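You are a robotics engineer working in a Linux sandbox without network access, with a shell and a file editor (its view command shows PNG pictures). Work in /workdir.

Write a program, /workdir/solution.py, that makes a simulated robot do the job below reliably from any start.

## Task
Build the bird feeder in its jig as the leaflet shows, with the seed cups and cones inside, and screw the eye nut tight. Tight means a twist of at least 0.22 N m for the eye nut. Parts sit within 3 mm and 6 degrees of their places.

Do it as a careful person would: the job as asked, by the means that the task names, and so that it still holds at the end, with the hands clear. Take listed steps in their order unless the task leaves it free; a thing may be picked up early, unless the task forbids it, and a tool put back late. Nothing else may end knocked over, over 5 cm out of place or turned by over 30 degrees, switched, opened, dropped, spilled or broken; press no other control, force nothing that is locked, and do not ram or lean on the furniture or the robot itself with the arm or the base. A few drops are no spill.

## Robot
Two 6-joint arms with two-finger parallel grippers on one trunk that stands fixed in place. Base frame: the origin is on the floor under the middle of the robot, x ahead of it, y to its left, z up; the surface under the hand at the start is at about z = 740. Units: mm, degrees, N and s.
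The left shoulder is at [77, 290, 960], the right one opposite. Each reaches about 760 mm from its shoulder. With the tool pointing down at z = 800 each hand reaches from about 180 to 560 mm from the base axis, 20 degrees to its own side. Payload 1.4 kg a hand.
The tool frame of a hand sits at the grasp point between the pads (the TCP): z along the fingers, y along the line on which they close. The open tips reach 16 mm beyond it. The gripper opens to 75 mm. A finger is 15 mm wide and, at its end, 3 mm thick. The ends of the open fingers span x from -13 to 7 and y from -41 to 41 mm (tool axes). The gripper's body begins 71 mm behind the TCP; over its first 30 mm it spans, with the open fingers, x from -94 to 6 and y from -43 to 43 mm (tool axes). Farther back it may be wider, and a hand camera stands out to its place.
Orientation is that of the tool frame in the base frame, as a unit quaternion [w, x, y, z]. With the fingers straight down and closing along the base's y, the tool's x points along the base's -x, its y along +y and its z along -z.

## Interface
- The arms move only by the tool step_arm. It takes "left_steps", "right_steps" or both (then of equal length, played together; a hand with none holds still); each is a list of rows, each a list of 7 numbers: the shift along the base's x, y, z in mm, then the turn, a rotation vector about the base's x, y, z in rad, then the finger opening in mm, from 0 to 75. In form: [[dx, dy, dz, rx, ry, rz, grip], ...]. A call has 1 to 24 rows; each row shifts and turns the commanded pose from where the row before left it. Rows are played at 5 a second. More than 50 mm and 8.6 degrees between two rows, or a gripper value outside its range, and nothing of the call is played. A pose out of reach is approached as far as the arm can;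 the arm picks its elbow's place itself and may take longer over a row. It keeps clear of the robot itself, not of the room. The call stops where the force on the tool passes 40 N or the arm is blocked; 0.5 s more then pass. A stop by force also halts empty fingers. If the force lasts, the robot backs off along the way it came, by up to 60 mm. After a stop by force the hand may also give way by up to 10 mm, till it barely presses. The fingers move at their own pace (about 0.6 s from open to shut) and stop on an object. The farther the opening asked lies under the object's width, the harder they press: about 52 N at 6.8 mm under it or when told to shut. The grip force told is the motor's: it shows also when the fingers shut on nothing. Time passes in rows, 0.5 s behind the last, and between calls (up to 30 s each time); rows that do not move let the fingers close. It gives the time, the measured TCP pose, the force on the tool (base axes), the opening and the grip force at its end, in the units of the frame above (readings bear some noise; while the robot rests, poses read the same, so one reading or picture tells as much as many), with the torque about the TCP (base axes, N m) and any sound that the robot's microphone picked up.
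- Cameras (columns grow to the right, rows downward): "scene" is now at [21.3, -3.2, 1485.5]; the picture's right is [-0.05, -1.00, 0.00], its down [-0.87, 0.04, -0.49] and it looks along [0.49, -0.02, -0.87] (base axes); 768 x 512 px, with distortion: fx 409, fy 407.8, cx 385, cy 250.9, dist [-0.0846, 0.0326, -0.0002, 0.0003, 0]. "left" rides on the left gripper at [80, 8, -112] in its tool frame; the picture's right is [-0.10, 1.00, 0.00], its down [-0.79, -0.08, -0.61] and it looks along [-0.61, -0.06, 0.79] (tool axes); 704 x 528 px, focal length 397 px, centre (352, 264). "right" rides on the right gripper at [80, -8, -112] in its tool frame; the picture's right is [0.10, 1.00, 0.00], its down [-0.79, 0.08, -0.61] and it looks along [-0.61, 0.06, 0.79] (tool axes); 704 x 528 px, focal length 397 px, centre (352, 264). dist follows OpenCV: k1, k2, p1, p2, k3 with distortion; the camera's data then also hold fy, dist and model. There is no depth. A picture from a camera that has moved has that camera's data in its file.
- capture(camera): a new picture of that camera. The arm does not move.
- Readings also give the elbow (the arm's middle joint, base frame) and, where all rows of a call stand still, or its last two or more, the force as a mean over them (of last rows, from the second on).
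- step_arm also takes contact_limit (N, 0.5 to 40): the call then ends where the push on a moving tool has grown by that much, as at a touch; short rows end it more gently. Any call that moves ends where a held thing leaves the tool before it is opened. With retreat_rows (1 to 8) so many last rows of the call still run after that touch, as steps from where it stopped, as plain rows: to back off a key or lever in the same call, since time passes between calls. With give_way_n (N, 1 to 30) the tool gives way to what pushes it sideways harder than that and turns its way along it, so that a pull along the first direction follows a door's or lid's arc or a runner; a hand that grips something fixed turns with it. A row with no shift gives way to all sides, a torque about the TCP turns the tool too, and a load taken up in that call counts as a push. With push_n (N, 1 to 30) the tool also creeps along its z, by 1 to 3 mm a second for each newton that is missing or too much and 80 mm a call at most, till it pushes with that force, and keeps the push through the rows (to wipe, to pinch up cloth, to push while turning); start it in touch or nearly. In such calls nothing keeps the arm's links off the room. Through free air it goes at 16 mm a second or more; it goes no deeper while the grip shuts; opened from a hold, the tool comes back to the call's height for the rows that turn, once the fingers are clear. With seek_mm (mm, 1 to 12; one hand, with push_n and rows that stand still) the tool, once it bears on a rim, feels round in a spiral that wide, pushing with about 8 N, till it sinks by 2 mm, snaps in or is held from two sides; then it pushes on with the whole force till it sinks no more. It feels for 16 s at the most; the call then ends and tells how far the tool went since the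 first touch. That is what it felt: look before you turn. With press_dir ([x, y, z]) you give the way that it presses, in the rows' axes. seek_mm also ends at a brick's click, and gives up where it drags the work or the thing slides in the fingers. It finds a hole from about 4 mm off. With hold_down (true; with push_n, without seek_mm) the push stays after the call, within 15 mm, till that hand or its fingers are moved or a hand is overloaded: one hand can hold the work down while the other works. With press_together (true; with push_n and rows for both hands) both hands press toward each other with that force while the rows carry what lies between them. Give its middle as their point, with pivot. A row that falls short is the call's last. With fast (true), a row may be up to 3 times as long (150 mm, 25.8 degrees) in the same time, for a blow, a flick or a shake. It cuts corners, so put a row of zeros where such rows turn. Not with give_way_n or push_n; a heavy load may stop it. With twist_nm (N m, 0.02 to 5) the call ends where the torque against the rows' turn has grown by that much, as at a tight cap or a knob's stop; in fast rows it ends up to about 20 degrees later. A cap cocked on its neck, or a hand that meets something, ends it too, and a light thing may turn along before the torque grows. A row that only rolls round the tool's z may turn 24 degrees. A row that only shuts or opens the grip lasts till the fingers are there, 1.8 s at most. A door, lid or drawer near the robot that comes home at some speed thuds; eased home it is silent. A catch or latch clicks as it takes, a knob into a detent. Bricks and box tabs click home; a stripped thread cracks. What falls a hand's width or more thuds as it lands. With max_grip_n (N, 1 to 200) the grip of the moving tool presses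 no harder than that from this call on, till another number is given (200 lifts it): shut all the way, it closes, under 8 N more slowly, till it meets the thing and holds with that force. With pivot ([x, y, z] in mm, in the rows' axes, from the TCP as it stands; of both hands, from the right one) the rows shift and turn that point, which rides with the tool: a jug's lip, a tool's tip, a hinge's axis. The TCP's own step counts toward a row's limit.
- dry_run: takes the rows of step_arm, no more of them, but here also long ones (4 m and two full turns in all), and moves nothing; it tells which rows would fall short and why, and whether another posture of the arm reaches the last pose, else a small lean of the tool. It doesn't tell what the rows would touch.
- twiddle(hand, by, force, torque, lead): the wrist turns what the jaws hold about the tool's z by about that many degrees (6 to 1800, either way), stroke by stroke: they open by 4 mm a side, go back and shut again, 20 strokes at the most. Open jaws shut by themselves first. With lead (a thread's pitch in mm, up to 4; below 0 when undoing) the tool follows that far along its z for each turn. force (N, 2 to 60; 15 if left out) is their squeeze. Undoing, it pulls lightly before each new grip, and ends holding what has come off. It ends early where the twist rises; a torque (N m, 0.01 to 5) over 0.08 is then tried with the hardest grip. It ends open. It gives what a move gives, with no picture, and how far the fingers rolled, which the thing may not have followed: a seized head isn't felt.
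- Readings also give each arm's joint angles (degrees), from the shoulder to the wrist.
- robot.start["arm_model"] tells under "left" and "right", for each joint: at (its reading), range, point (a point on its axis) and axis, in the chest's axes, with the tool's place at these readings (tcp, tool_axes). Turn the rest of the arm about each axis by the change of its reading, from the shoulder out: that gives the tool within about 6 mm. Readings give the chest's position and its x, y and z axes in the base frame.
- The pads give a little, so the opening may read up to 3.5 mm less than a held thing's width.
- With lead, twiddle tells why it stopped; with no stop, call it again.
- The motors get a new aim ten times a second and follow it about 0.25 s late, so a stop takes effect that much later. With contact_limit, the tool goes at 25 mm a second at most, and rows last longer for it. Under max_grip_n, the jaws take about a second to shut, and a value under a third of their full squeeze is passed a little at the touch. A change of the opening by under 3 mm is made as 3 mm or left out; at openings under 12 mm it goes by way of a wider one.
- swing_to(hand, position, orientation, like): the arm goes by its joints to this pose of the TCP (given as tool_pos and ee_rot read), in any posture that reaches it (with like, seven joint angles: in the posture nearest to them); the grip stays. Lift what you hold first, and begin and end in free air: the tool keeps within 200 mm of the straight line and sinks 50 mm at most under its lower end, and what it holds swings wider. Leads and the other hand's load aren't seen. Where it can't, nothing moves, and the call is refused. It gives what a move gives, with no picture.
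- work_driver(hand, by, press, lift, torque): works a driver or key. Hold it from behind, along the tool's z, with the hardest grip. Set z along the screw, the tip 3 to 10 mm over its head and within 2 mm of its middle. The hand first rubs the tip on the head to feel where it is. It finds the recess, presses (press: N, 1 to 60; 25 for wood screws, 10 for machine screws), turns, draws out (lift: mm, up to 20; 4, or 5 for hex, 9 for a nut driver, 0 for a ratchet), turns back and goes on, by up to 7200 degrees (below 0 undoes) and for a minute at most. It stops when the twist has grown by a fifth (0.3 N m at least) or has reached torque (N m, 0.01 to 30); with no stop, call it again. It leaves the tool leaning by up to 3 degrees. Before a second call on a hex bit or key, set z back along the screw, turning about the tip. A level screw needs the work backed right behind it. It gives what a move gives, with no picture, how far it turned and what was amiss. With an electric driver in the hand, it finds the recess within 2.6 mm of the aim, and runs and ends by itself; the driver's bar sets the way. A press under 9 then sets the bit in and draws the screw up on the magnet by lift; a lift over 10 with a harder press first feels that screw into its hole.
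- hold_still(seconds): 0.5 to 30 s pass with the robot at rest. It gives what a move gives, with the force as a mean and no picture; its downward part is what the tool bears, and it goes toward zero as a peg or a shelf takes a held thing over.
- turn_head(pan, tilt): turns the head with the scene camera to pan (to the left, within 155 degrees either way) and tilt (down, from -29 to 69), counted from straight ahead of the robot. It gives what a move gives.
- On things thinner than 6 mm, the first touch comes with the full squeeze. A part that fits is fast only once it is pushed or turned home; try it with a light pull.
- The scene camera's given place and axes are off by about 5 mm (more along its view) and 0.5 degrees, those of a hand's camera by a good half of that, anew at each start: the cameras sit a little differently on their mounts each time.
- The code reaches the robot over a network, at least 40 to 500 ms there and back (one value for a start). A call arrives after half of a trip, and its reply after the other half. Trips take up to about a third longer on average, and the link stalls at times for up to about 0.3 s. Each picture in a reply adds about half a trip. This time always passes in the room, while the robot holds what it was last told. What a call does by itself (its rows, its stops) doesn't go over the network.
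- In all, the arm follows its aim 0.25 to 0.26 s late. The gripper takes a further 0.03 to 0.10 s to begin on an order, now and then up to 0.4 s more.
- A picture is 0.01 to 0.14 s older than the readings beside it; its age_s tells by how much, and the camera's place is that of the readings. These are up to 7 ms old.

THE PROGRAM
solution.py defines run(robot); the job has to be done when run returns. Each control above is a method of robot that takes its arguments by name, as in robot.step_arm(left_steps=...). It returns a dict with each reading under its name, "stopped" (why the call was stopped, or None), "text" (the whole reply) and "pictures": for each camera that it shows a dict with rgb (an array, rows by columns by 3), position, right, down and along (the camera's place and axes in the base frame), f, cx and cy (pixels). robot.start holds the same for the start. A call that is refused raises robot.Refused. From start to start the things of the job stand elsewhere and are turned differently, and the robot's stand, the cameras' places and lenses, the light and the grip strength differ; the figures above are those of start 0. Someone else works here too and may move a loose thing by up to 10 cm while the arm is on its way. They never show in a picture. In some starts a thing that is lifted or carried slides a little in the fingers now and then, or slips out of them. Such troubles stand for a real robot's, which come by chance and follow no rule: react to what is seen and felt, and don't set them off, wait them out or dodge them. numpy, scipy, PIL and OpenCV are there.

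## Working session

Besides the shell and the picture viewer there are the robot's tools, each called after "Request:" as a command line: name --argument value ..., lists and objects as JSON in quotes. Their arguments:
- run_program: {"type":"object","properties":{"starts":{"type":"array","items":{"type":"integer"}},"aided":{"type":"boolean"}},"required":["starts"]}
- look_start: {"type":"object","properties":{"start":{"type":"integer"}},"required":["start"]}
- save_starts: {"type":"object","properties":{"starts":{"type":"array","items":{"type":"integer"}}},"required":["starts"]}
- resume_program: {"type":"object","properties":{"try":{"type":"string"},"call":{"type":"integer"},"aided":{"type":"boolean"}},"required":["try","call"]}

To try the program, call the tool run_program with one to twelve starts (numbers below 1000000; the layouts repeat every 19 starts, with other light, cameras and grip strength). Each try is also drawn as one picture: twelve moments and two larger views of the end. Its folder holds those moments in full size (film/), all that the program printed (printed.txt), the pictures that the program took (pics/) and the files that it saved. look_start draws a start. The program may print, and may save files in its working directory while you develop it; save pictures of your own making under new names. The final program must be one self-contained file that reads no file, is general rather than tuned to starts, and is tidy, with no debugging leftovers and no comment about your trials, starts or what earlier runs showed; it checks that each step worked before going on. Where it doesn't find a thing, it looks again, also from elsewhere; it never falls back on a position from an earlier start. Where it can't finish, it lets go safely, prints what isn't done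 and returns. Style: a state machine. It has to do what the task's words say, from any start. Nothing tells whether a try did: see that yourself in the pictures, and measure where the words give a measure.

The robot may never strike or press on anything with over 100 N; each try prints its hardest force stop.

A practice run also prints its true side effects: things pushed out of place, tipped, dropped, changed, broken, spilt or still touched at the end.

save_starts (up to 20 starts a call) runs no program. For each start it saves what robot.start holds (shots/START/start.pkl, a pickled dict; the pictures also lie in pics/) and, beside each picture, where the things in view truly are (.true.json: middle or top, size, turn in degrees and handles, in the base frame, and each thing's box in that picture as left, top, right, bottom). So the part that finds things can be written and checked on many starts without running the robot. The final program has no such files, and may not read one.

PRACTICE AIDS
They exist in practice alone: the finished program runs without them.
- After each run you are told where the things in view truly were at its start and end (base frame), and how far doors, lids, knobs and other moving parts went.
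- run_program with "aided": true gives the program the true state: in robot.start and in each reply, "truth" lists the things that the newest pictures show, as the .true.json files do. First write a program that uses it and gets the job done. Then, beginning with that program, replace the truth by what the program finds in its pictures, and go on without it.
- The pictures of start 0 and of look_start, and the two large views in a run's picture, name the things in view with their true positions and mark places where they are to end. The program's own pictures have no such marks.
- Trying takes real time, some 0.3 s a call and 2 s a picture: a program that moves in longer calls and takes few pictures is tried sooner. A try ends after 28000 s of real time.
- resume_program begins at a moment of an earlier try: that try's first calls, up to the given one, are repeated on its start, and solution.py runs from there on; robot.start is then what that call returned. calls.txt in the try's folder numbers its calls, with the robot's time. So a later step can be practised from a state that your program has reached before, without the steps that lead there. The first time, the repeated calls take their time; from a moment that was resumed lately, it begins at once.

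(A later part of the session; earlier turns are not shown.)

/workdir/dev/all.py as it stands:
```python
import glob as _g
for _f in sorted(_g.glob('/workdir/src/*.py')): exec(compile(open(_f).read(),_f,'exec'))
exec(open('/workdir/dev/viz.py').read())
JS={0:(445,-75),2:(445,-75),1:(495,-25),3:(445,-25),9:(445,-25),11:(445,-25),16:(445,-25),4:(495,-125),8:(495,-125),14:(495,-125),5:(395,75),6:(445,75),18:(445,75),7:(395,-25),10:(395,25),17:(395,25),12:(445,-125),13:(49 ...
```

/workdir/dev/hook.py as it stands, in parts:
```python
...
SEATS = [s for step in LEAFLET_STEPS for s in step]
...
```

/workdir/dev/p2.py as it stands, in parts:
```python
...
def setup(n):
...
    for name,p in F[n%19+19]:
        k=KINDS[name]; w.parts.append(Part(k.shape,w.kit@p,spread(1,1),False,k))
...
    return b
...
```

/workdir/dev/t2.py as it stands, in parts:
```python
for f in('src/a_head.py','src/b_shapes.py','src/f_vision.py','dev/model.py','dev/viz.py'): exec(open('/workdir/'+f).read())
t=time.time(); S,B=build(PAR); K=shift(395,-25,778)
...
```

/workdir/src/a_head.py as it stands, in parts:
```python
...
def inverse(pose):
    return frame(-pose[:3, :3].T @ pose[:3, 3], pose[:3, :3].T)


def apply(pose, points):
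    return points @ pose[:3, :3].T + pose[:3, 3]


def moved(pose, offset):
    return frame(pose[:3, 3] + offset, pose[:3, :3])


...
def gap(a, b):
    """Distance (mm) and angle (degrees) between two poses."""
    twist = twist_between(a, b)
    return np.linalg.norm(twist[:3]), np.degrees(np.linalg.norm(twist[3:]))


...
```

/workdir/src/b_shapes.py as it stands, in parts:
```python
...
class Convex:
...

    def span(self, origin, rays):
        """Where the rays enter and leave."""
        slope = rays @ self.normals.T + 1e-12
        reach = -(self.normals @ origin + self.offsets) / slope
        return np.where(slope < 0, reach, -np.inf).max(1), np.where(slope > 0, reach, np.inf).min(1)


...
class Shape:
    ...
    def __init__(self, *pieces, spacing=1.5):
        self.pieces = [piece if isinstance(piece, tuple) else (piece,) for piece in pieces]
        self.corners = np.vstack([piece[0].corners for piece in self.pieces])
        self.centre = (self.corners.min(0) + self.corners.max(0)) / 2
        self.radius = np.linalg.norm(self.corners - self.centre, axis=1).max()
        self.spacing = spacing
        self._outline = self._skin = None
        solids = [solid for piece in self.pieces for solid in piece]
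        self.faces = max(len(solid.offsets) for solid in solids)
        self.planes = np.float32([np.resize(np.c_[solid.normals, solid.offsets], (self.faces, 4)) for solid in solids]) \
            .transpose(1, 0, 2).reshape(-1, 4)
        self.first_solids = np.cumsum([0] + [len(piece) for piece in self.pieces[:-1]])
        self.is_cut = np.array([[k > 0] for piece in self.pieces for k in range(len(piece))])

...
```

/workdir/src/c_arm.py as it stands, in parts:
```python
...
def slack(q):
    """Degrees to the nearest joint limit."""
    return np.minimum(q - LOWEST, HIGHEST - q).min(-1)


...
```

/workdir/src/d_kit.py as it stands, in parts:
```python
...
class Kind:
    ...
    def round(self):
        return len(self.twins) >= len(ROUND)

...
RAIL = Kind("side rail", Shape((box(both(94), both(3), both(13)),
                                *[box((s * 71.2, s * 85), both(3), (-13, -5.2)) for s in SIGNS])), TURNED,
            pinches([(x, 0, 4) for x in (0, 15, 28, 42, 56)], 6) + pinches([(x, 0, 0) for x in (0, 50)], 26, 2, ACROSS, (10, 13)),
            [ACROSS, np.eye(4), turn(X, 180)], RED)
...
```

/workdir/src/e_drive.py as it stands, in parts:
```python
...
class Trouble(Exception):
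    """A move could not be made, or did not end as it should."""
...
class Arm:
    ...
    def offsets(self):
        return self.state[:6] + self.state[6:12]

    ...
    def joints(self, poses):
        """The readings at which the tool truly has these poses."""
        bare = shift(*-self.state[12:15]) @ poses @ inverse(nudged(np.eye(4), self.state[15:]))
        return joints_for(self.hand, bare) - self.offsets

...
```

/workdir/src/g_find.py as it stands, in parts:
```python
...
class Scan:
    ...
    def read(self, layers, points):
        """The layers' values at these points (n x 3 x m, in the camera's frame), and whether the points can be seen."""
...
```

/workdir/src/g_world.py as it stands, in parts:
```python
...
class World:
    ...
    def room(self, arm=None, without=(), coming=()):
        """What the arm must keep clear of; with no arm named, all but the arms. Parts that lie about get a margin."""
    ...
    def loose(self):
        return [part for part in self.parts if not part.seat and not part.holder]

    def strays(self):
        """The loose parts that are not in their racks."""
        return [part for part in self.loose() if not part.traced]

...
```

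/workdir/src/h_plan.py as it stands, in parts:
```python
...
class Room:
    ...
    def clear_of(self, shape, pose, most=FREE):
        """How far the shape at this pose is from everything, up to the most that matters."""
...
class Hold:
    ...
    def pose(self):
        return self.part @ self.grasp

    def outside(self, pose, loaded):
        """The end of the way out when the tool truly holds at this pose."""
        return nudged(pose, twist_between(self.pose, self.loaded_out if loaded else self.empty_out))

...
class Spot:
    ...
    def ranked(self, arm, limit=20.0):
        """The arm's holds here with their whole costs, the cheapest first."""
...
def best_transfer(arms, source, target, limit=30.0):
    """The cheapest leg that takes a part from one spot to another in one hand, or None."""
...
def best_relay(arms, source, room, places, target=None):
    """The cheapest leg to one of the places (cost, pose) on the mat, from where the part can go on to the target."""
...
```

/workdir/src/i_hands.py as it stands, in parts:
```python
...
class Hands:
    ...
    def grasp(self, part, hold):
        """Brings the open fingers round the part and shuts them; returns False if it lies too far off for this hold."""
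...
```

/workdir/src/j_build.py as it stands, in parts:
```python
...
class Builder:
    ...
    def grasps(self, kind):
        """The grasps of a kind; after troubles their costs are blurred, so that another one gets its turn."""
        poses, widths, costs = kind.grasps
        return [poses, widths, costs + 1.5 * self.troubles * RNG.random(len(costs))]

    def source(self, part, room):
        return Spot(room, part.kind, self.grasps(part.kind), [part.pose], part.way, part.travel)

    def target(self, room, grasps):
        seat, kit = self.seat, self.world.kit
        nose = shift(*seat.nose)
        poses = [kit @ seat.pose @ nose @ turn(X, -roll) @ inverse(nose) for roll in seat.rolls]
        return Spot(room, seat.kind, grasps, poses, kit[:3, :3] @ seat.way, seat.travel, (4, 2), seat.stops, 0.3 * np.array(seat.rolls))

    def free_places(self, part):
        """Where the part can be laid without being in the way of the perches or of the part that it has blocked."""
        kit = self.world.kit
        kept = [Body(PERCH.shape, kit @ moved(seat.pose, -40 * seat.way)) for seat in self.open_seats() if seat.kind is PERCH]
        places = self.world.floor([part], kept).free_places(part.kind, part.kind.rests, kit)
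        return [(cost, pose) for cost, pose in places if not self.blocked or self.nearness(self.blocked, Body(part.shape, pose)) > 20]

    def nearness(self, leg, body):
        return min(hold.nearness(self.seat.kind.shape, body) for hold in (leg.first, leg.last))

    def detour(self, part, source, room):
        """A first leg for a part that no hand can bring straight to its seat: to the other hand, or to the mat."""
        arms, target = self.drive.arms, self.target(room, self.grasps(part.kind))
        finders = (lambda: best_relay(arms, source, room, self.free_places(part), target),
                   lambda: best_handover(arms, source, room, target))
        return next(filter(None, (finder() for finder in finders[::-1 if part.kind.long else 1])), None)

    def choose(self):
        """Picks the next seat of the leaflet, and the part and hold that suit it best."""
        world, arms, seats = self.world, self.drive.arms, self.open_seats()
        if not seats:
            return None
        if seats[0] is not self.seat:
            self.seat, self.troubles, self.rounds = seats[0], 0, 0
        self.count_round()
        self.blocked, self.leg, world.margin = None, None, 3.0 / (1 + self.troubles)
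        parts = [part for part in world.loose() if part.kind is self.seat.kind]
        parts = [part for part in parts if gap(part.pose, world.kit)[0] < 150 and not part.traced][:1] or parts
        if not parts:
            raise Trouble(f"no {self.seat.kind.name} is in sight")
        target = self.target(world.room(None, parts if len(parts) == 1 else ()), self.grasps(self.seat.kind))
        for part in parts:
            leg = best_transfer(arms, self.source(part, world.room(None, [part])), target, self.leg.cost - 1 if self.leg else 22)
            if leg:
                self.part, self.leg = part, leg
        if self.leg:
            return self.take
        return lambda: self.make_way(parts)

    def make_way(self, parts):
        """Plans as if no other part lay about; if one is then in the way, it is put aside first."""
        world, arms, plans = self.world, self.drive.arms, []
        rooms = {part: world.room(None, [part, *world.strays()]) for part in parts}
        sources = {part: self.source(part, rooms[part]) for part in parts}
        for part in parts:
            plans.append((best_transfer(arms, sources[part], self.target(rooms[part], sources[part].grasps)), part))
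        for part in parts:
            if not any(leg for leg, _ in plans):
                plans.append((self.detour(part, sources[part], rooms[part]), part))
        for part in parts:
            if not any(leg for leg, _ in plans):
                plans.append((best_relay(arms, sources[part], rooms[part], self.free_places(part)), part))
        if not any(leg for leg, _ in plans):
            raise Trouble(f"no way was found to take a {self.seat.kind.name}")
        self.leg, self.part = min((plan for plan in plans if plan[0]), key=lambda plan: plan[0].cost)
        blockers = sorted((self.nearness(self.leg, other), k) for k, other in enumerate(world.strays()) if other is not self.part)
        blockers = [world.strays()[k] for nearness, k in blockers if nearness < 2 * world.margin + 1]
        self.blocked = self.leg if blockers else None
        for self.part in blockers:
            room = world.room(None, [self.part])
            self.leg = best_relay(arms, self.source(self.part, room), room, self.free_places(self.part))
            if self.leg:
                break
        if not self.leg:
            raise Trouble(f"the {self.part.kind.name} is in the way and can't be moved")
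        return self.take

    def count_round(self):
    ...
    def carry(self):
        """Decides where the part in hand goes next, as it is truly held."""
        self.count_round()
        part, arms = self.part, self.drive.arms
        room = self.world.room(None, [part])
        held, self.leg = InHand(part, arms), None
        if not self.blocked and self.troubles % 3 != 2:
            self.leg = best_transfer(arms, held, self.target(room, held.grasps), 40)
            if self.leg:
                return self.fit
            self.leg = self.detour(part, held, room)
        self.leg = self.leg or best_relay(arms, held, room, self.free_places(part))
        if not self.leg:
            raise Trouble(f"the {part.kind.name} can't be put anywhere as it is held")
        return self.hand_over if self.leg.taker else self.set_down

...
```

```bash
    before = {a: a.camera() for a in arms}; pre = part and (part.holder.pose @ part.in_hand if part.holder else part.pose)
    out = _look(self, arms, part); views = self.views
    txt = ''
    for k, (a, v) in enumerate(views.items()):
        e = twist_between(before[a][0], v.pose)
        txt += ' %s#%d d%.1f/%.1f' % (a.hand[0], v.n, np.linalg.norm(e[:3]), np.degrees(np.linalg.norm(e[3:])))
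    if part: txt += ' | %s s%.2f' % (np.round(twist_between(pre, part.pose) * [1, 1, 1, 57.3, 57.3, 57.3], 1), self.support)
    if VERBOSE: print('      look' + txt)
    LOG['looks'].append(dict(views=[(v.n, v.camera, v.pose) for v in views.values()], kit=self.kit,
        parts=[(p.kind.name, p.pose, p is part) for p in self.parts], arms={a.hand: (a.q, a.pose, a.width, a.mount, a.state.copy()) for a in self.drive.arms},
        before={a.hand: before[a][:2] for a in arms}))
    return out
World.look = look
_best_guess = best_guess
def best_guess(*a):
    s, p = _best_guess(*a); p.score = s; return s, p
def dump(): pickle.dump(LOG, open('log.pkl', 'wb'))
def run(robot):
    t = time.time()
    try: main(Rec(robot))
    except Exception: print(traceback.format_exc())
    print('wall %.0f' % (time.time() - t), {k: round(v) for k, v in WALL.items()}, 'cpu %.0f' % time.process_time(), 'MB', resource.getrusage(0).ru_maxrss // 1024)
    dump()
KINDS = {k.name: k for k in (PERCH, CUP, CONE, GABLE, RAIL, BEAM, SLAT, BOARD, BEAD, NUT)}
SEATS = [s for step in LEAFLET_STEPS for s in step]
def snapshot(w):
    return pickle.dumps(dict(n=w.robot.n, kit=w.kit, arms=[dict(a.__dict__) for a in w.drive.arms], extra=w.tints, missing=[k.name for k in w.missing],
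        parts=[dict(p.__dict__, shape=None, kind=p.kind.name, seat=p.seat and SEATS.index(p.seat) + 1, holder=p.holder and p.holder.hand) for p in w.parts]))
def restore(w, blob):
    S = pickle.loads(blob); w.set_kit(S['kit']); w.robot.n = S['n']; w.tints = S['extra']; w.missing = [KINDS[k] for k in S['missing']]
    for a, d in zip(w.drive.arms, S['arms']): a.__dict__.update(d)
    w.parts = []
    for d in S['parts']:
        k = KINDS[d['kind']]; p = Part(k.shape, d['pose']); p.__dict__.update(d, shape=k.shape, kind=k, seat=d['seat'] and SEATS[d['seat'] - 1], holder=d['holder'] and w.drive.arms[HANDS.index(d['holder'])]); w.parts.append(p)
def where(w, p): return (inverse(w.kit) @ p.pose)[:3, 3].round().astype(int)
def wrap(name, before=None, after=None):
    old = getattr(Builder, name)
    def new(self, *a):
        t = time.process_time()
        if before: before(self)
        out = old(self, *a)
        if after: after(self, out, time.process_time() - t)
        return out
    new.__name__ = name; setattr(Builder, name, new)
def snap(b): LOG['snaps'][b.robot.n] = snapshot(b.world)
def planned(b, out, t):
    if out is None or out.__name__ in ('<lambda>', 'choose'): return
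    leg = b.leg; h = leg.first if out.__name__ == 'take' else leg.second
    note('==' if out.__name__ == 'take' else '--', out.__name__, b.part.kind.name, where(b.world, b.part), 'for', SEATS.index(b.seat), 'call', b.robot.n, 'cost %.1f' % leg.cost, h.arm.hand,
         'g', h.grasp[:3, 3], 'z', leg.first.pose[:3, 2], leg.second.pose[:3, 2], 'stop', leg.second.stop, 'sl %.0f' % slack(h.arm.joints(leg.second.pose)),
         'BLOCKER' if b.blocked else 'HANDOVER' if leg.taker else '' if leg.second is leg.last else 'RELAY', '%.0fs' % t)
wrap('choose', snap, planned); wrap('make_way', None, planned); wrap('carry', snap, planned)
wrap('search', None, lambda b, out, t: note('survey', [(p.kind.name[-5:], round(float(getattr(p, 'score', 0)), 1), *map(int, where(b.world, p)), round(np.degrees(np.arccos(p.pose[2, 2].clip(-1, 1))))) for p in b.world.strays()], 'missing', [k.name for k in b.world.missing], '%.0fs' % t))
E
cat > dev/p2.py <<'E'
# offline check of the whole logic with perfect eyes: python3 dev/p2.py "[0,1]"
exec(open('/workdir/dev/all.py').read()); exec(open('/workdir/dev/fake.py').read()); exec(open('/workdir/dev/hook.py').read())
F={**pickle.load(open('dev/found_a.pkl','rb')),**pickle.load(open('dev/found_b.pkl','rb'))}
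def flook(self,arms,part=None): self.refresh(); return True
World.look=flook; Fitting.tell=lambda *a:None
_note=note
def note(*a):
    if a[0]!='shut': _note(*a)
_grasp=Hands.grasp
def fgrasp(self,part,hold):
    self.drive.robot.min_width[hold.arm.hand]=hold.width-1; return _grasp(self,part,hold)
Hands.grasp=fgrasp
_let=Hands.let_go
def flet(self,part,hold):
    self.drive.robot.min_width[hold.arm.hand]=0; return _let(self,part,hold)
Hands.let_go=flet
_seated=Fitting.seated
def fseated(self):
    self.part.pose=min((self.world.kit@self.seat.pose@t for t in self.part.kind.twins),key=lambda p:gap(p,self.part.pose)[1]); return _seated(self)
Fitting.seated=fseated
Builder.survey=lambda self:self.choose
def setup(n):
    r=Fake(n); b=Builder(r); w=b.world; w.set_kit(shift(*JS[n%19],778)); w.missing=[]
    for name,p in F[n%19+19]:
        k=KINDS[name]; w.parts.append(Part(k.shape,w.kit@p,spread(1,1),False,k))
    for a in b.drive.arms: b.hands.park(a); b.drive.set_grip(a,AJAR)
    return b
if __name__=='__main__':
  for n in eval(sys.argv[1]):
    t=time.time(); b=setup(n); print('=====',n,JS[n%19],flush=True); b.run(b.choose); print('open',len(b.open_seats()),'calls',b.robot.n,'sim %.0f'%b.robot.t,'cpu %.0f'%(time.time()-t),flush=True)
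E
export OMP_NUM_THREADS=1; timeout 560 python3 dev/p2.py "[12]" 2>&1 | grep -v " is in" | cut -c1-190
```

```text
===== 12 (445, -125)
   == take perch [-128  142  -17] for 0 call 4 cost 5.8 right g [ 1.1  0.  -9.2] z [ 0.3 -0.  -0.9] [ 0.3 -0.  -0.9] stop 0 sl 55  2s
   -- fit perch [-128  142   72] for 0 call 11 cost 1.3 right g [ 1.1 -0.   9.2] z [ 0.3  0.  -0.9] [ 0.3 -0.  -0.9] stop 0 sl 55  0s
   == take perch [-128  184  -17] for 1 call 22 cost 5.9 right g [ 1.1  0.  -9.2] z [ 0.3 -0.  -0.9] [ 0.3 -0.  -0.9] stop 0 sl 43  1s
   -- fit perch [-128  184   72] for 1 call 30 cost 1.3 right g [ 1.1 -0.   9.2] z [ 0.3  0.  -0.9] [ 0.3 -0.  -0.9] stop 0 sl 43  0s
   == take perch [-128  226  -17] for 2 call 41 cost 12.3 left g [ 8.   0.  -9.6] z [-0.3 -0.  -0.9] [ 0.3 -0.  -0.9] stop 0 sl -0  3s
   -- fit perch [-127  226   11] for 2 call 48 cost 6.0 left g [8.  0.  9.6] z [-0.3 -0.  -0.9] [ 0.3  0.  -0.9] stop 0 sl -0  0s
   == take perch [-128  268  -17] for 3 call 61 cost 6.8 right g [7.2 0.  9.8] z [ 0.2 -0.  -1. ] [ 0.2 -0.  -1. ] stop 0 sl 55  3s
   -- fit perch [-128  268   21] for 3 call 70 cost 3.8 right g [-7.2  0.   9.8] z [ 0.2  0.  -1. ] [ 0.2 -0.  -1. ] stop 0 sl 55  0s
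   == take seed cup [ 82 473 -38] for 4 call 81 cost 7.9 left g [ 3.2  0.  35.4] z [ 0.2 -0.5 -0.9] [-0.1 -0.5 -0.9] stop 0 sl 2  1s
   -- fit seed cup [ 82 473  -9] for 4 call 89 cost 6.5 left g [ 2.3  2.3 35.4] z [ 0.2 -0.5 -0.9] [-0.1 -0.5 -0.9] stop 0 sl 2  0s
   == take seed cup [-139  476  -38] for 5 call 100 cost 5.5 left g [-3.2  0.  35.4] z [ 0.  -0.5 -0.9] [ 0.5  0.1 -0.9] stop 0 sl 10  2s
   -- fit seed cup [-138  477  -11] for 5 call 107 cost 4.3 left g [ 3.2 -0.  35.4] z [ 0.  -0.5 -0.9] [ 0.5  0.1 -0.9] stop 0 sl 10  0s
   == take cone [-207 -207  -37] for 6 call 119 cost 4.6 right g [ 0.2  0.  26.1] z [-0.   0.2 -1. ] [-0.2  0.  -1. ] stop 0 sl 17  3s
   -- fit cone [-206 -208  -11] for 6 call 128 cost 0.7 right g [ 0.1 -0.2 26.1] z [-0.   0.2 -1. ] [-0.2  0.  -1. ] stop 0 sl 17  0s
   == take cone [-210   42  -39] for 7 call 141 cost 5.2 right g [-1.9  0.  25.8] z [-0.4  0.3 -0.9] [ 0.4 -0.4 -0.9] stop 0 sl 25  2s
   -- fit cone [-210   43  -12] for 7 call 150 cost 1.2 right g [ 0.5 -1.8 25.8] z [-0.4  0.3 -0.9] [ 0.4 -0.4 -0.9] stop 0 sl 25  0s
   == take gable [  40 -150  -14] for 8 call 162 cost 1.0 right g [ 2.5  0.  71.6] z [ 0.2 -0.  -1. ] [ 0.2 -0.  -1. ] stop 0 sl 28  1s
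   -- fit gable [  40 -150   30] for 8 call 170 cost 0.3 right g [-2.5 -0.  71.6] z [ 0.2  0.  -1. ] [ 0.2 -0.  -1. ] stop 0 sl 28  0s
   == take gable [  40 -200  -14] for 9 call 179 cost 0.4 right g [ 2.5  0.  71.6] z [ 0.2 -0.  -1. ] [ 0.2 -0.  -1. ] stop 0 sl 39  0s
   -- fit gable [  40 -200   30] for 9 call 186 cost 0.3 right g [-2.5  0.  71.6] z [ 0.2 -0.  -1. ] [ 0.2 -0.  -1. ] stop 0 sl 39  0s
   == take side rail [  40 -255   -7] for 10 call 196 cost 2.5 right g [17.5  0.   3.6] z [ 0.2 -0.  -1. ] [ 0.   0.2 -1. ] stop 0 sl 29  2s
   -- fit side rail [  40 -255   30] for 10 call 203 cost 1.9 right g [-17.5  -0.    3.6] z [ 0.2 -0.  -1. ] [ 0.   0.2 -1. ] stop 0 sl 29  0s
   == take side rail [  40 -305   -7] for 11 call 216 cost 5.2 right g [-1.3  0.  10. ] z [ 0.  0. -1.] [ 0.  0. -1.] stop 0 sl 33  4s
   -- set_down side rail [  40 -305   31] for 11 call 223 cost 4.5 right g [-1.3  0.  10. ] z [ 0. -0. -1.] [-0. -0. -1.] stop 0 sl 33  2s
   == take side rail [-175  -30  -19] for 11 call 233 cost 5.4 right g [-0.5  0.  14. ] z [ 0. -0. -1.] [ 0.  0. -1.] stop 0 sl 34  5s
   -- set_down side rail [-175  -30    8] for 11 call 240 cost 4.2 right g [-0.5  0.  14. ] z [ 0.  0. -1.] [ 0. -0. -1.] stop 0 sl 34  3s
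   == take side rail [-175  -30  -19] for 11 call 248 cost 5.4 right g [-0.5  0.  14. ] z [ 0. -0. -1.] [ 0.  0. -1.] stop 0 sl 34  5s
   -- set_down side rail [-175  -30    8] for 11 call 255 cost 4.2 right g [-0.5  0.  14. ] z [ 0.  0. -1.] [ 0. -0. -1.] stop 0 sl 34  2s
   == take side rail [-175  -30  -19] for 11 call 263 cost 5.4 right g [-0.5  0.  14. ] z [ 0. -0. -1.] [ 0.  0. -1.] stop 0 sl 34  7s
   -- set_down side rail [-175  -30    8] for 11 call 270 cost 4.2 right g [-0.5  0.  14. ] z [ 0.  0. -1.] [ 0. -0. -1.] stop 0 sl 34  3s
   == take side rail [-175  -30  -19] for 11 call 278 cost 5.4 right g [-0.5  0.  14. ] z [ 0. -0. -1.] [ 0.  0. -1.] stop 0 sl 34  7s
   -- set_down side rail [-175  -30    8] for 11 call 285 cost 4.2 right g [-0.5  0.  14. ] z [ 0.  0. -1.] [ 0. -0. -1.] stop 0 sl 34  3s
   == take side rail [-175  -30  -19] for 11 call 293 cost 5.4 right g [-0.5  0.  14. ] z [ 0.  0. -1.] [ 0.  0. -1.] stop 0 sl 34  7s
   -- set_down side rail [-175  -30    8] for 11 call 300 cost 4.2 right g [-0.5  0.  14. ] z [ 0.  0. -1.] [ 0.  0. -1.] stop 0 sl 34  3s
   == take side rail [-175  -30  -19] for 11 call 308 cost 5.4 right g [-0.5  0.  14. ] z [ 0.  0. -1.] [ 0.  0. -1.] stop 0 sl 34  7s
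   -- set_down side rail [-175  -30    8] for 11 call 315 cost 4.2 right g [-0.5  0.  14. ] z [ 0.  0. -1.] [ 0.  0. -1.] stop 0 sl 34  3s
   == take side rail [-175  -30  -19] for 11 call 323 cost 5.4 right g [-0.5  0.  14. ] z [ 0.  0. -1.] [ 0.  0. -1.] stop 0 sl 34  7s
   -- set_down side rail [-175  -30    8] for 11 call 330 cost 4.2 right g [-0.5  0.  14. ] z [ 0.  0. -1.] [ 0.  0. -1.] stop 0 sl 34  3s
   == take side rail [-175  -30  -19] for 11 call 338 cost 5.4 right g [-0.5  0.  14. ] z [ 0.  0. -1.] [ 0.  0. -1.] stop 0 sl 34  7s
   -- set_down side rail [-175  -30    8] for 11 call 345 cost 4.2 right g [-0.5  0.  14. ] z [ 0.  0. -1.] [ 0.  0. -1.] stop 0 sl 34  3s
   == take side rail [-175  -30  -19] for 11 call 353 cost 5.4 right g [-0.5  0.  14. ] z [ 0.  0. -1.] [ 0.  0. -1.] stop 0 sl 34  6s
   -- set_down side rail [-175  -30    8] for 11 call 360 cost 4.2 right g [-0.5  0.  14. ] z [ 0.  0. -1.] [ 0.  0. -1.] stop 0 sl 34  3s
   == take side rail [-175  -30  -19] for 11 call 368 cost 5.4 right g [-0.5  0.  14. ] z [ 0.  0. -1.] [ 0.  0. -1.] stop 0 sl 34  6s
   -- set_down side rail [-175  -30    8] for 11 call 375 cost 4.2 right g [-0.5  0.  14. ] z [ 0.  0. -1.] [ 0.  0. -1.] stop 0 sl 34  2s
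   == take side rail [-175  -30  -19] for 11 call 383 cost 5.4 right g [-0.5  0.  14. ] z [ 0.  0. -1.] [ 0.  0. -1.] stop 0 sl 34  5s
   -- set_down side rail [-175  -30    8] for 11 call 390 cost 4.2 right g [-0.5  0.  14. ] z [ 0.  0. -1.] [ 0.  0. -1.] stop 0 sl 34  2s
   == take side rail [-175  -30  -19] for 11 call 398 cost 5.4 right g [-0.5  0.  14. ] z [ 0.  0. -1.] [ 0.  0. -1.] stop 0 sl 34  6s
   -- set_down side rail [-175  -30    8] for 11 call 405 cost 4.2 right g [-0.5  0.  14. ] z [ 0.  0. -1.] [ 0.  0. -1.] stop 0 sl 34  2s
   == take side rail [-175  -30  -19] for 11 call 413 cost 5.4 right g [-0.5  0.  14. ] z [ 0.  0. -1.] [ 0.  0. -1.] stop 0 sl 34  5s
   -- set_down side rail [-175  -30    8] for 11 call 420 cost 4.2 right g [-0.5  0.  14. ] z [ 0.  0. -1.] [ 0.  0. -1.] stop 0 sl 34  2s
   == take side rail [-175  -30  -19] for 11 call 428 cost 5.4 right g [-0.5  0.  14. ] z [ 0.  0. -1.] [ 0.  0. -1.] stop 0 sl 34  6s
   -- set_down side rail [-175  -30    8] for 11 call 435 cost 4.2 right g [-0.5  0.  14. ] z [ 0.  0. -1.] [ 0.  0. -1.] stop 0 sl 34  3s
Trouble: the side rail gets no nearer to its seat.
open 9 calls 443 sim 951 cpu 194
```

```bash
cd /workdir && cat > dev/p3.py <<'E'
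__name__='x'; exec(open('/workdir/dev/p2.py').read())
def upto(n,k):
    b=setup(n); w=b.world
    for seat in SEATS[:k]:
        p=next(p for p in w.loose() if p.kind is seat.kind); p.seat=seat; p.pose=w.kit@seat.pose
    b.seat=SEATS[k]; return b
def d(h): return 'g%s z%s gz%s c%.1f st%d sl%d'%(h.grasp[:3,3].round(),h.pose[:3,2].round(1),h.grasp[:3,2].round(1),h.cost,h.stop,slack(h.arm.joints(h.pose)))
for n,k in eval(sys.argv[1]):
    b=upto(n,k); seat=SEATS[k]; part=[p for p in b.world.loose() if p.kind is seat.kind][-1]; print('==',n,seat.kind.name,seat.pose[:3,3]); room=b.world.room(None,[part])
    for arm in b.drive.arms:
        S,T=list(b.source(part,room).ranked(arm)),list(b.target(room,part.kind.grasps).ranked(arm))
        print(arm.hand,len(S),len(T),'of',len(part.kind.grasps[0]))
        for name,H in (('src',S),('tgt',T)):
            for c,h in H[:2]: print('    ',name,d(h))
E
cat > /tmp/a.py <<'E'
import sys; sys.argv=['','[(12,11)]']
exec(open('/workdir/dev/p3.py').read())
arm=b.drive.arms[1]; T=b.target(room,part.kind.grasps)
for z in (0,10,16.6,20,25,30,40,50,60,70,80,100):
    print(z,[round(float(room.clear_of(RAIL.shape,moved(b.world.kit@seat.pose,np.array([x,0,z])))),1) for x in (0,-5,-10,-20)])
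E
OMP_NUM_THREADS=1 python3 /tmp/a.py
```

```text
== 12 side rail [-62.1   0.   16.8]
left 0 0 of 882
right 118 0 of 882
     src g[2. 0. 4.] z[ 0.2 -0.  -1. ] gz[-0.2  0.  -1. ] c0.2 st0 sl45
     src g[-2.  0.  4.] z[ 0.2  0.  -1. ] gz[ 0.2  0.  -1. ] c0.2 st0 sl45
0 [-2.9, -2.7, -2.9, 7.1]
10 [-2.8, -2.7, -2.8, 7.1]
16.6 [0.0, 0.0, 0.1, 7.1]
20 [0.1, 0.1, 0.1, 7.1]
25 [3.8, 4.4, 4.4, 7.1]
30 [7.6, 8.8, 9.4, 9.4]
40 [3.7, 8.1, 13.1, 14.0]
50 [3.1, 8.1, 13.1, 14.0]
60 [3.1, 8.1, 13.1, 14.0]
70 [3.1, 8.1, 13.1, 14.0]
80 [3.1, 8.1, 13.1, 14.0]
100 [8.5, 9.2, 13.5, 14.0]
```

```bash
cd /workdir && python3 - <<'E'
def sub(f,a,b):
    s=open(f).read(); assert s.count(a)==1,(f,a,s.count(a)); open(f,'w').write(s.replace(a,b))
f='src/b_shapes.py'
sub(f,'''        solids = [solid for piece in self.pieces for solid in piece]
        self.faces = max(len(solid.offsets) for solid in solids)
        self.planes = np.float32([np.resize(np.c_[solid.normals, solid.offsets], (self.faces, 4)) for solid in solids]) \\
            .transpose(1, 0, 2).reshape(-1, 4)
''','''        planes = [solid.planes_within(piece[0]) for piece in self.pieces for solid in piece]
        self.faces = max(map(len, planes))
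        self.planes = np.float32([np.resize(each, (self.faces, 4)) for each in planes]).transpose(1, 0, 2).reshape(-1, 4)
''')
sub(f,'''    def span(self''','''    def planes_within(self, whole):
        """The face planes; as a cut in another solid, less those where it opens to the outside."""
        planes = np.c_[self.normals, self.offsets]
        if whole is self:
            return planes
        on_face = abs(self.normals @ self.corners.T + self.offsets[:, None]) < 0.01
        beyond = on_face @ self.corners / on_face.sum(1, keepdims=True) + 0.2 * self.normals
        return planes[(beyond @ whole.normals.T + whole.offsets).max(1) < 0]

    def span(self''')
f='src/j_build.py'
sub(f,'''        if self.leg:
            return self.take
        return lambda: self.make_way(parts)

    def make_way(self, parts):
        """Plans as if no other part lay about; if one is then in the way, it is put aside first."""
        world, arms, plans = self.world, self.drive.arms, []
        rooms = {part: world.room(None, [part, *world.strays()]) for part in parts}
        sources = {part: self.source(part, rooms[part]) for part in parts}
        for part in parts:
            plans.append((best_transfer(arms, sources[part], self.target(rooms[part], sources[part].grasps)), part))
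        for part in parts:
            if not any(leg for leg, _ in plans):
                plans.append((self.detour(part, sources[part], rooms[part]), part))
        for part in parts:
            if not any(leg for leg, _ in plans):
                plans.append((best_relay(arms, sources[part], rooms[part], self.free_places(part)), part))
        if not any(leg for leg, _ in plans):
            raise Trouble(f"no way was found to take a {self.seat.kind.name}")
        self.leg, self.part = min((plan for plan in plans if plan[0]), key=lambda plan: plan[0].cost)
        blockers = sorted((self.nearness(self.leg, other), k) for k, other in enumerate(world.strays()) if other is not self.part)
        blockers = [world.strays()[k] for nearness, k in blockers if nearness < 2 * world.margin + 1]
        self.blocked = self.leg if blockers else None
        for self.part in blockers:
            room = world.room(None, [self.part])
            self.leg = best_relay(arms, self.source(self.part, room), room, self.free_places(self.part))
            if self.leg:
                break
        if not self.leg:
            raise Trouble(f"the {self.part.kind.name} is in the way and can't be moved")
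        return self.take
''','''        return self.take if self.leg and self.leg.cost < 9 else self.make_way

    def make_way(self):
        """Plans as if no other part lay about; if one is then in the way, it is put aside first."""
        world, arms, direct = self.world, self.drive.arms, self.leg
        rooms = [world.room(None, [part, *world.strays()]) for part in self.candidates()]
        options = [(part, self.source(part, room), room) for part, room in zip(self.candidates(), rooms)]
        target = self.target(rooms[0], self.grasps(self.seat.kind))
        finders = (lambda part, source, room: best_transfer(arms, source, target, direct.cost - 4 if direct else 22),
                   lambda part, source, room: self.detour(part, source, room, target),
                   lambda part, source, room: best_relay(arms, source, room, self.free_places(part)))
        plans = ((finder(*option), option[0]) for finder in finders[:1 if direct else 3] for option in options)
        leg, part = next((plan for plan in plans if plan[0]), (direct, self.part))
        if not leg:
            raise Trouble(f"no way was found to take a {self.seat.kind.name}")
        blockers = [other for other in world.strays() if other is not part and self.nearness(leg, other) < world.margin + 1]
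        if leg is direct or not blockers:
            self.leg, self.part = leg, part
            return self.take
        self.blocked = leg
        for blocker in blockers:
            room = world.room(None, [blocker])
            aside = best_relay(arms, self.source(blocker, room), room, self.free_places(blocker))
            if aside:
                self.leg, self.part = aside, blocker
                return self.take
        self.blocked = None
        if not direct:
            raise Trouble(f"the {blockers[0].kind.name} is in the way and can't be moved")
        return self.take
''')
sub(f,'''        parts = [part for part in world.loose() if part.kind is self.seat.kind]
        parts = [part for part in parts if gap(part.pose, world.kit)[0] < 150 and not part.traced][:1] or parts
        if not parts:''','''        parts = self.candidates()
        if not parts:''')
sub(f,'''    def detour(self, part, source, room):
        """A first leg for a part that no hand can bring straight to its seat: to the other hand, or to the mat."""
        arms, target = self.drive.arms, self.target(room, self.grasps(part.kind))
''','''    def candidates(self):
        """The loose parts that suit the seat; one that lies on the jig comes before all others."""
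        parts = [part for part in self.world.loose() if part.kind is self.seat.kind]
        return [part for part in parts if (abs((inverse(self.world.kit) @ part.pose)[:2, 3]) < 110).all()][:1] or parts

    def detour(self, part, source, room, target):
        """A first leg for a part that no hand can bring straight to its seat: to the other hand, or to the mat."""
        arms = self.drive.arms
''')
sub(f,'self.detour(part, held, room)','self.detour(part, held, room, self.target(room, self.grasps(part.kind)))')
sub(f,'''            targets = [apply(guess.pose, guess.shape.centre)] * bool(guess) + list(places[np.argsort(-unseen)]) if guess \\
                else places[np.argsort(-unseen)]
''','''            targets = ([apply(guess.pose, guess.shape.centre)] if guess else []) + list(places[np.argsort(-unseen)])
''')
sub('dev/hook.py',"('<lambda>', 'choose')","('make_way', 'choose')")
E
export OMP_NUM_THREADS=1; (timeout 570 python3 dev/p2.py "[12,0,5]" > /tmp/a.txt 2>&1 &  timeout 570 python3 dev/p2.py "[13,9,1]" > /tmp/b.txt 2>&1; wait); cat /tmp/a.txt /tmp/b.txt | grep -v " is in\|-- fit" | cut -c1-190 | awk '!/== take/ || /BLOCKER|HANDOVER|RELAY/ || $0 ~ /cost (9|[1-9][0-9])\./'
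```

```text
===== 12 (445, -125)
   == take perch [-128  226  -17] for 2 call 41 cost 12.3 left g [ 8.   0.  -9.6] z [-0.3 -0.  -0.9] [ 0.3 -0.  -0.9] stop 0 sl -0  3s
   == take roof slat [ 40 262 -18] for 14 call 276 cost 13.3 right g [28.9 -0.  11.2] z [ 0.6 -0.  -0.8] [-0.1  0.6 -0.8] stop 6.2 sl 13  1s
   FAKE: out of reach [ 10.69  43.24  53.42  86.09  49.4  -75.01]
   FAKE: out of reach [  9.23  43.1   53.79  86.76  48.33 -78.27]
   FAKE: out of reach [  9.23  43.1   53.79  86.76  48.33 -78.27]
Trouble: no way was found to take a roof slat.
Trouble: no way was found to take a roof slat.
Trouble: no way was found to take a roof slat.
Trouble: no way was found to take a roof slat.
Trouble: no way was found to take a roof slat.
Trouble: no way was found to take a roof slat.
Trouble: no way was found to take a roof slat.
Trouble: no way was found to take a roof slat.
Trouble: no way was found to take a roof slat.
open 4 calls 328 sim 854 cpu 111
   FAKE: out of reach [24.51  8.71 83.66 86.56 89.65 23.58]
   FAKE: out of reach [20.38  8.58 84.18 86.22 90.2  19.49]
===== 0 (445, -75)
   == take perch [-128  268  -17] for 3 call 60 cost 10.2 left g [8.  0.  9.6] z [-0.3  0.  -0.9] [ 0.3 -1.   0.1] stop 0.0 sl 16 HANDOVER 11s
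   -- hand_over perch [-127  268   11] for 3 call 67 cost 3.9 left g [8.  0.  9.6] z [-0.3 -0.  -0.9] [ 0.3 -1.   0.1] stop 0.0 sl 16 HANDOVER 3s
   FAKE: out of reach [ 25.    58.26  31.36  86.44  80.64 -63.36]
   FAKE: out of reach [ 25.64  58.84  30.63  86.71  80.46 -64.68]
   FAKE: out of reach [ 25.64  58.84  30.63  86.71  80.46 -64.68]
   == take roof slat [ 40 262 -18] for 14 call 288 cost 14.3 left g [28.9 -0.  11.2] z [ 0.6 -0.  -0.8] [-0.1 -0.6 -0.8] stop 6.2 sl 17  3s
Trouble: no way was found to take a roof slat.
Trouble: no way was found to take a roof slat.
Trouble: no way was found to take a roof slat.
Trouble: no way was found to take a roof slat.
Trouble: no way was found to take a roof slat.
Trouble: no way was found to take a roof slat.
Trouble: no way was found to take a roof slat.
Trouble: no way was found to take a roof slat.
Trouble: no way was found to take a roof slat.
open 4 calls 340 sim 866 cpu 120
===== 5 (395, 75)
Trouble: no way was found to take a perch.
Trouble: no way was found to take a perch.
Trouble: no way was found to take a perch.
Trouble: no way was found to take a perch.
Trouble: no way was found to take a perch.
Trouble: no way was found to take a perch.
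Trouble: no way was found to take a perch.
Trouble: no way was found to take a perch.
Trouble: no way was found to take a perch.
open 20 calls 20 sim 21 cpu 192
===== 13 (495, 25)
Trouble: no way was found to take a perch.
Trouble: no way was found to take a perch.
Trouble: no way was found to take a perch.
Trouble: no way was found to take a perch.
Trouble: no way was found to take a perch.
Trouble: no way was found to take a perch.
Trouble: no way was found to take a perch.
Trouble: no way was found to take a perch.
Trouble: no way was found to take a perch.
open 20 calls 20 sim 19 cpu 101
===== 9 (445, -25)
Trouble: no way was found to take a perch.
Trouble: no way was found to take a perch.
Trouble: no way was found to take a perch.
Trouble: no way was found to take a perch.
Trouble: no way was found to take a perch.
Trouble: no way was found to take a perch.
Trouble: no way was found to take a perch.
Trouble: no way was found to take a perch.
Trouble: no way was found to take a perch.
open 19 calls 39 sim 69 cpu 223
===== 1 (495, -25)
Trouble: no way was found to take a perch.
Trouble: no way was found to take a perch.
Trouble: no way was found to take a perch.
Trouble: no way was found to take a perch.
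Trouble: no way was found to take a perch.
Trouble: no way was found to take a perch.
Trouble: no way was found to take a perch.
Trouble: no way was found to take a perch.
Trouble: no way was found to take a perch.
open 19 calls 38 sim 67 cpu 74
```

```bash
cd /workdir && wc -l src/*.py dev/*.py
```

```text
    97 src/a_head.py
   169 src/b_shapes.py
   108 src/c_arm.py
   183 src/d_kit.py
   167 src/e_drive.py
   243 src/f_vision.py
   276 src/g_find.py
   249 src/g_world.py
   357 src/h_plan.py
   253 src/i_hands.py
   251 src/j_build.py
     4 dev/all.py
    28 dev/ba.py
    35 dev/base0.py
    23 dev/base1.py
    14 dev/cam.py
    22 dev/fake.py
    41 dev/fitpar.py
    84 dev/hook.py
    11 dev/jl.py
    29 dev/kin.py
    16 dev/ks.py
    48 dev/model.py
    14 dev/mos.py
    36 dev/p1.py
    30 dev/p2.py
    14 dev/p3.py
    11 dev/sv.py
    20 dev/t1.py
     8 dev/t10.py
    15 dev/t11.py
     5 dev/t12.py
    13 dev/t13.py
    13 dev/t14.py
    11 dev/t15.py
    50 dev/t16.py
    31 dev/t17.py
    18 dev/t18.py
    17 dev/t19.py
    17 dev/t2.py
    23 dev/t20.py
    51 dev/t21.py
    16 dev/t22.py
    15 dev/t23.py
    19 dev/t24.py
    11 dev/t25.py
    12 dev/t3.py
    15 dev/t4.py
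    27 dev/t5.py
    24 dev/t6.py
    13 dev/t7.py
    33 dev/t8.py
    11 dev/t9.py
    23 dev/viz.py
    14 dev/x1.py
    30 dev/x2.py
    15 dev/x3.py
    94 dev/x4.py
    23 dev/x5.py
    30 dev/x6.py
    12 dev/x7.py
     9 dev/x8.py
    30 dev/xb.py
    17 dev/zoom.py
  3598 total
```

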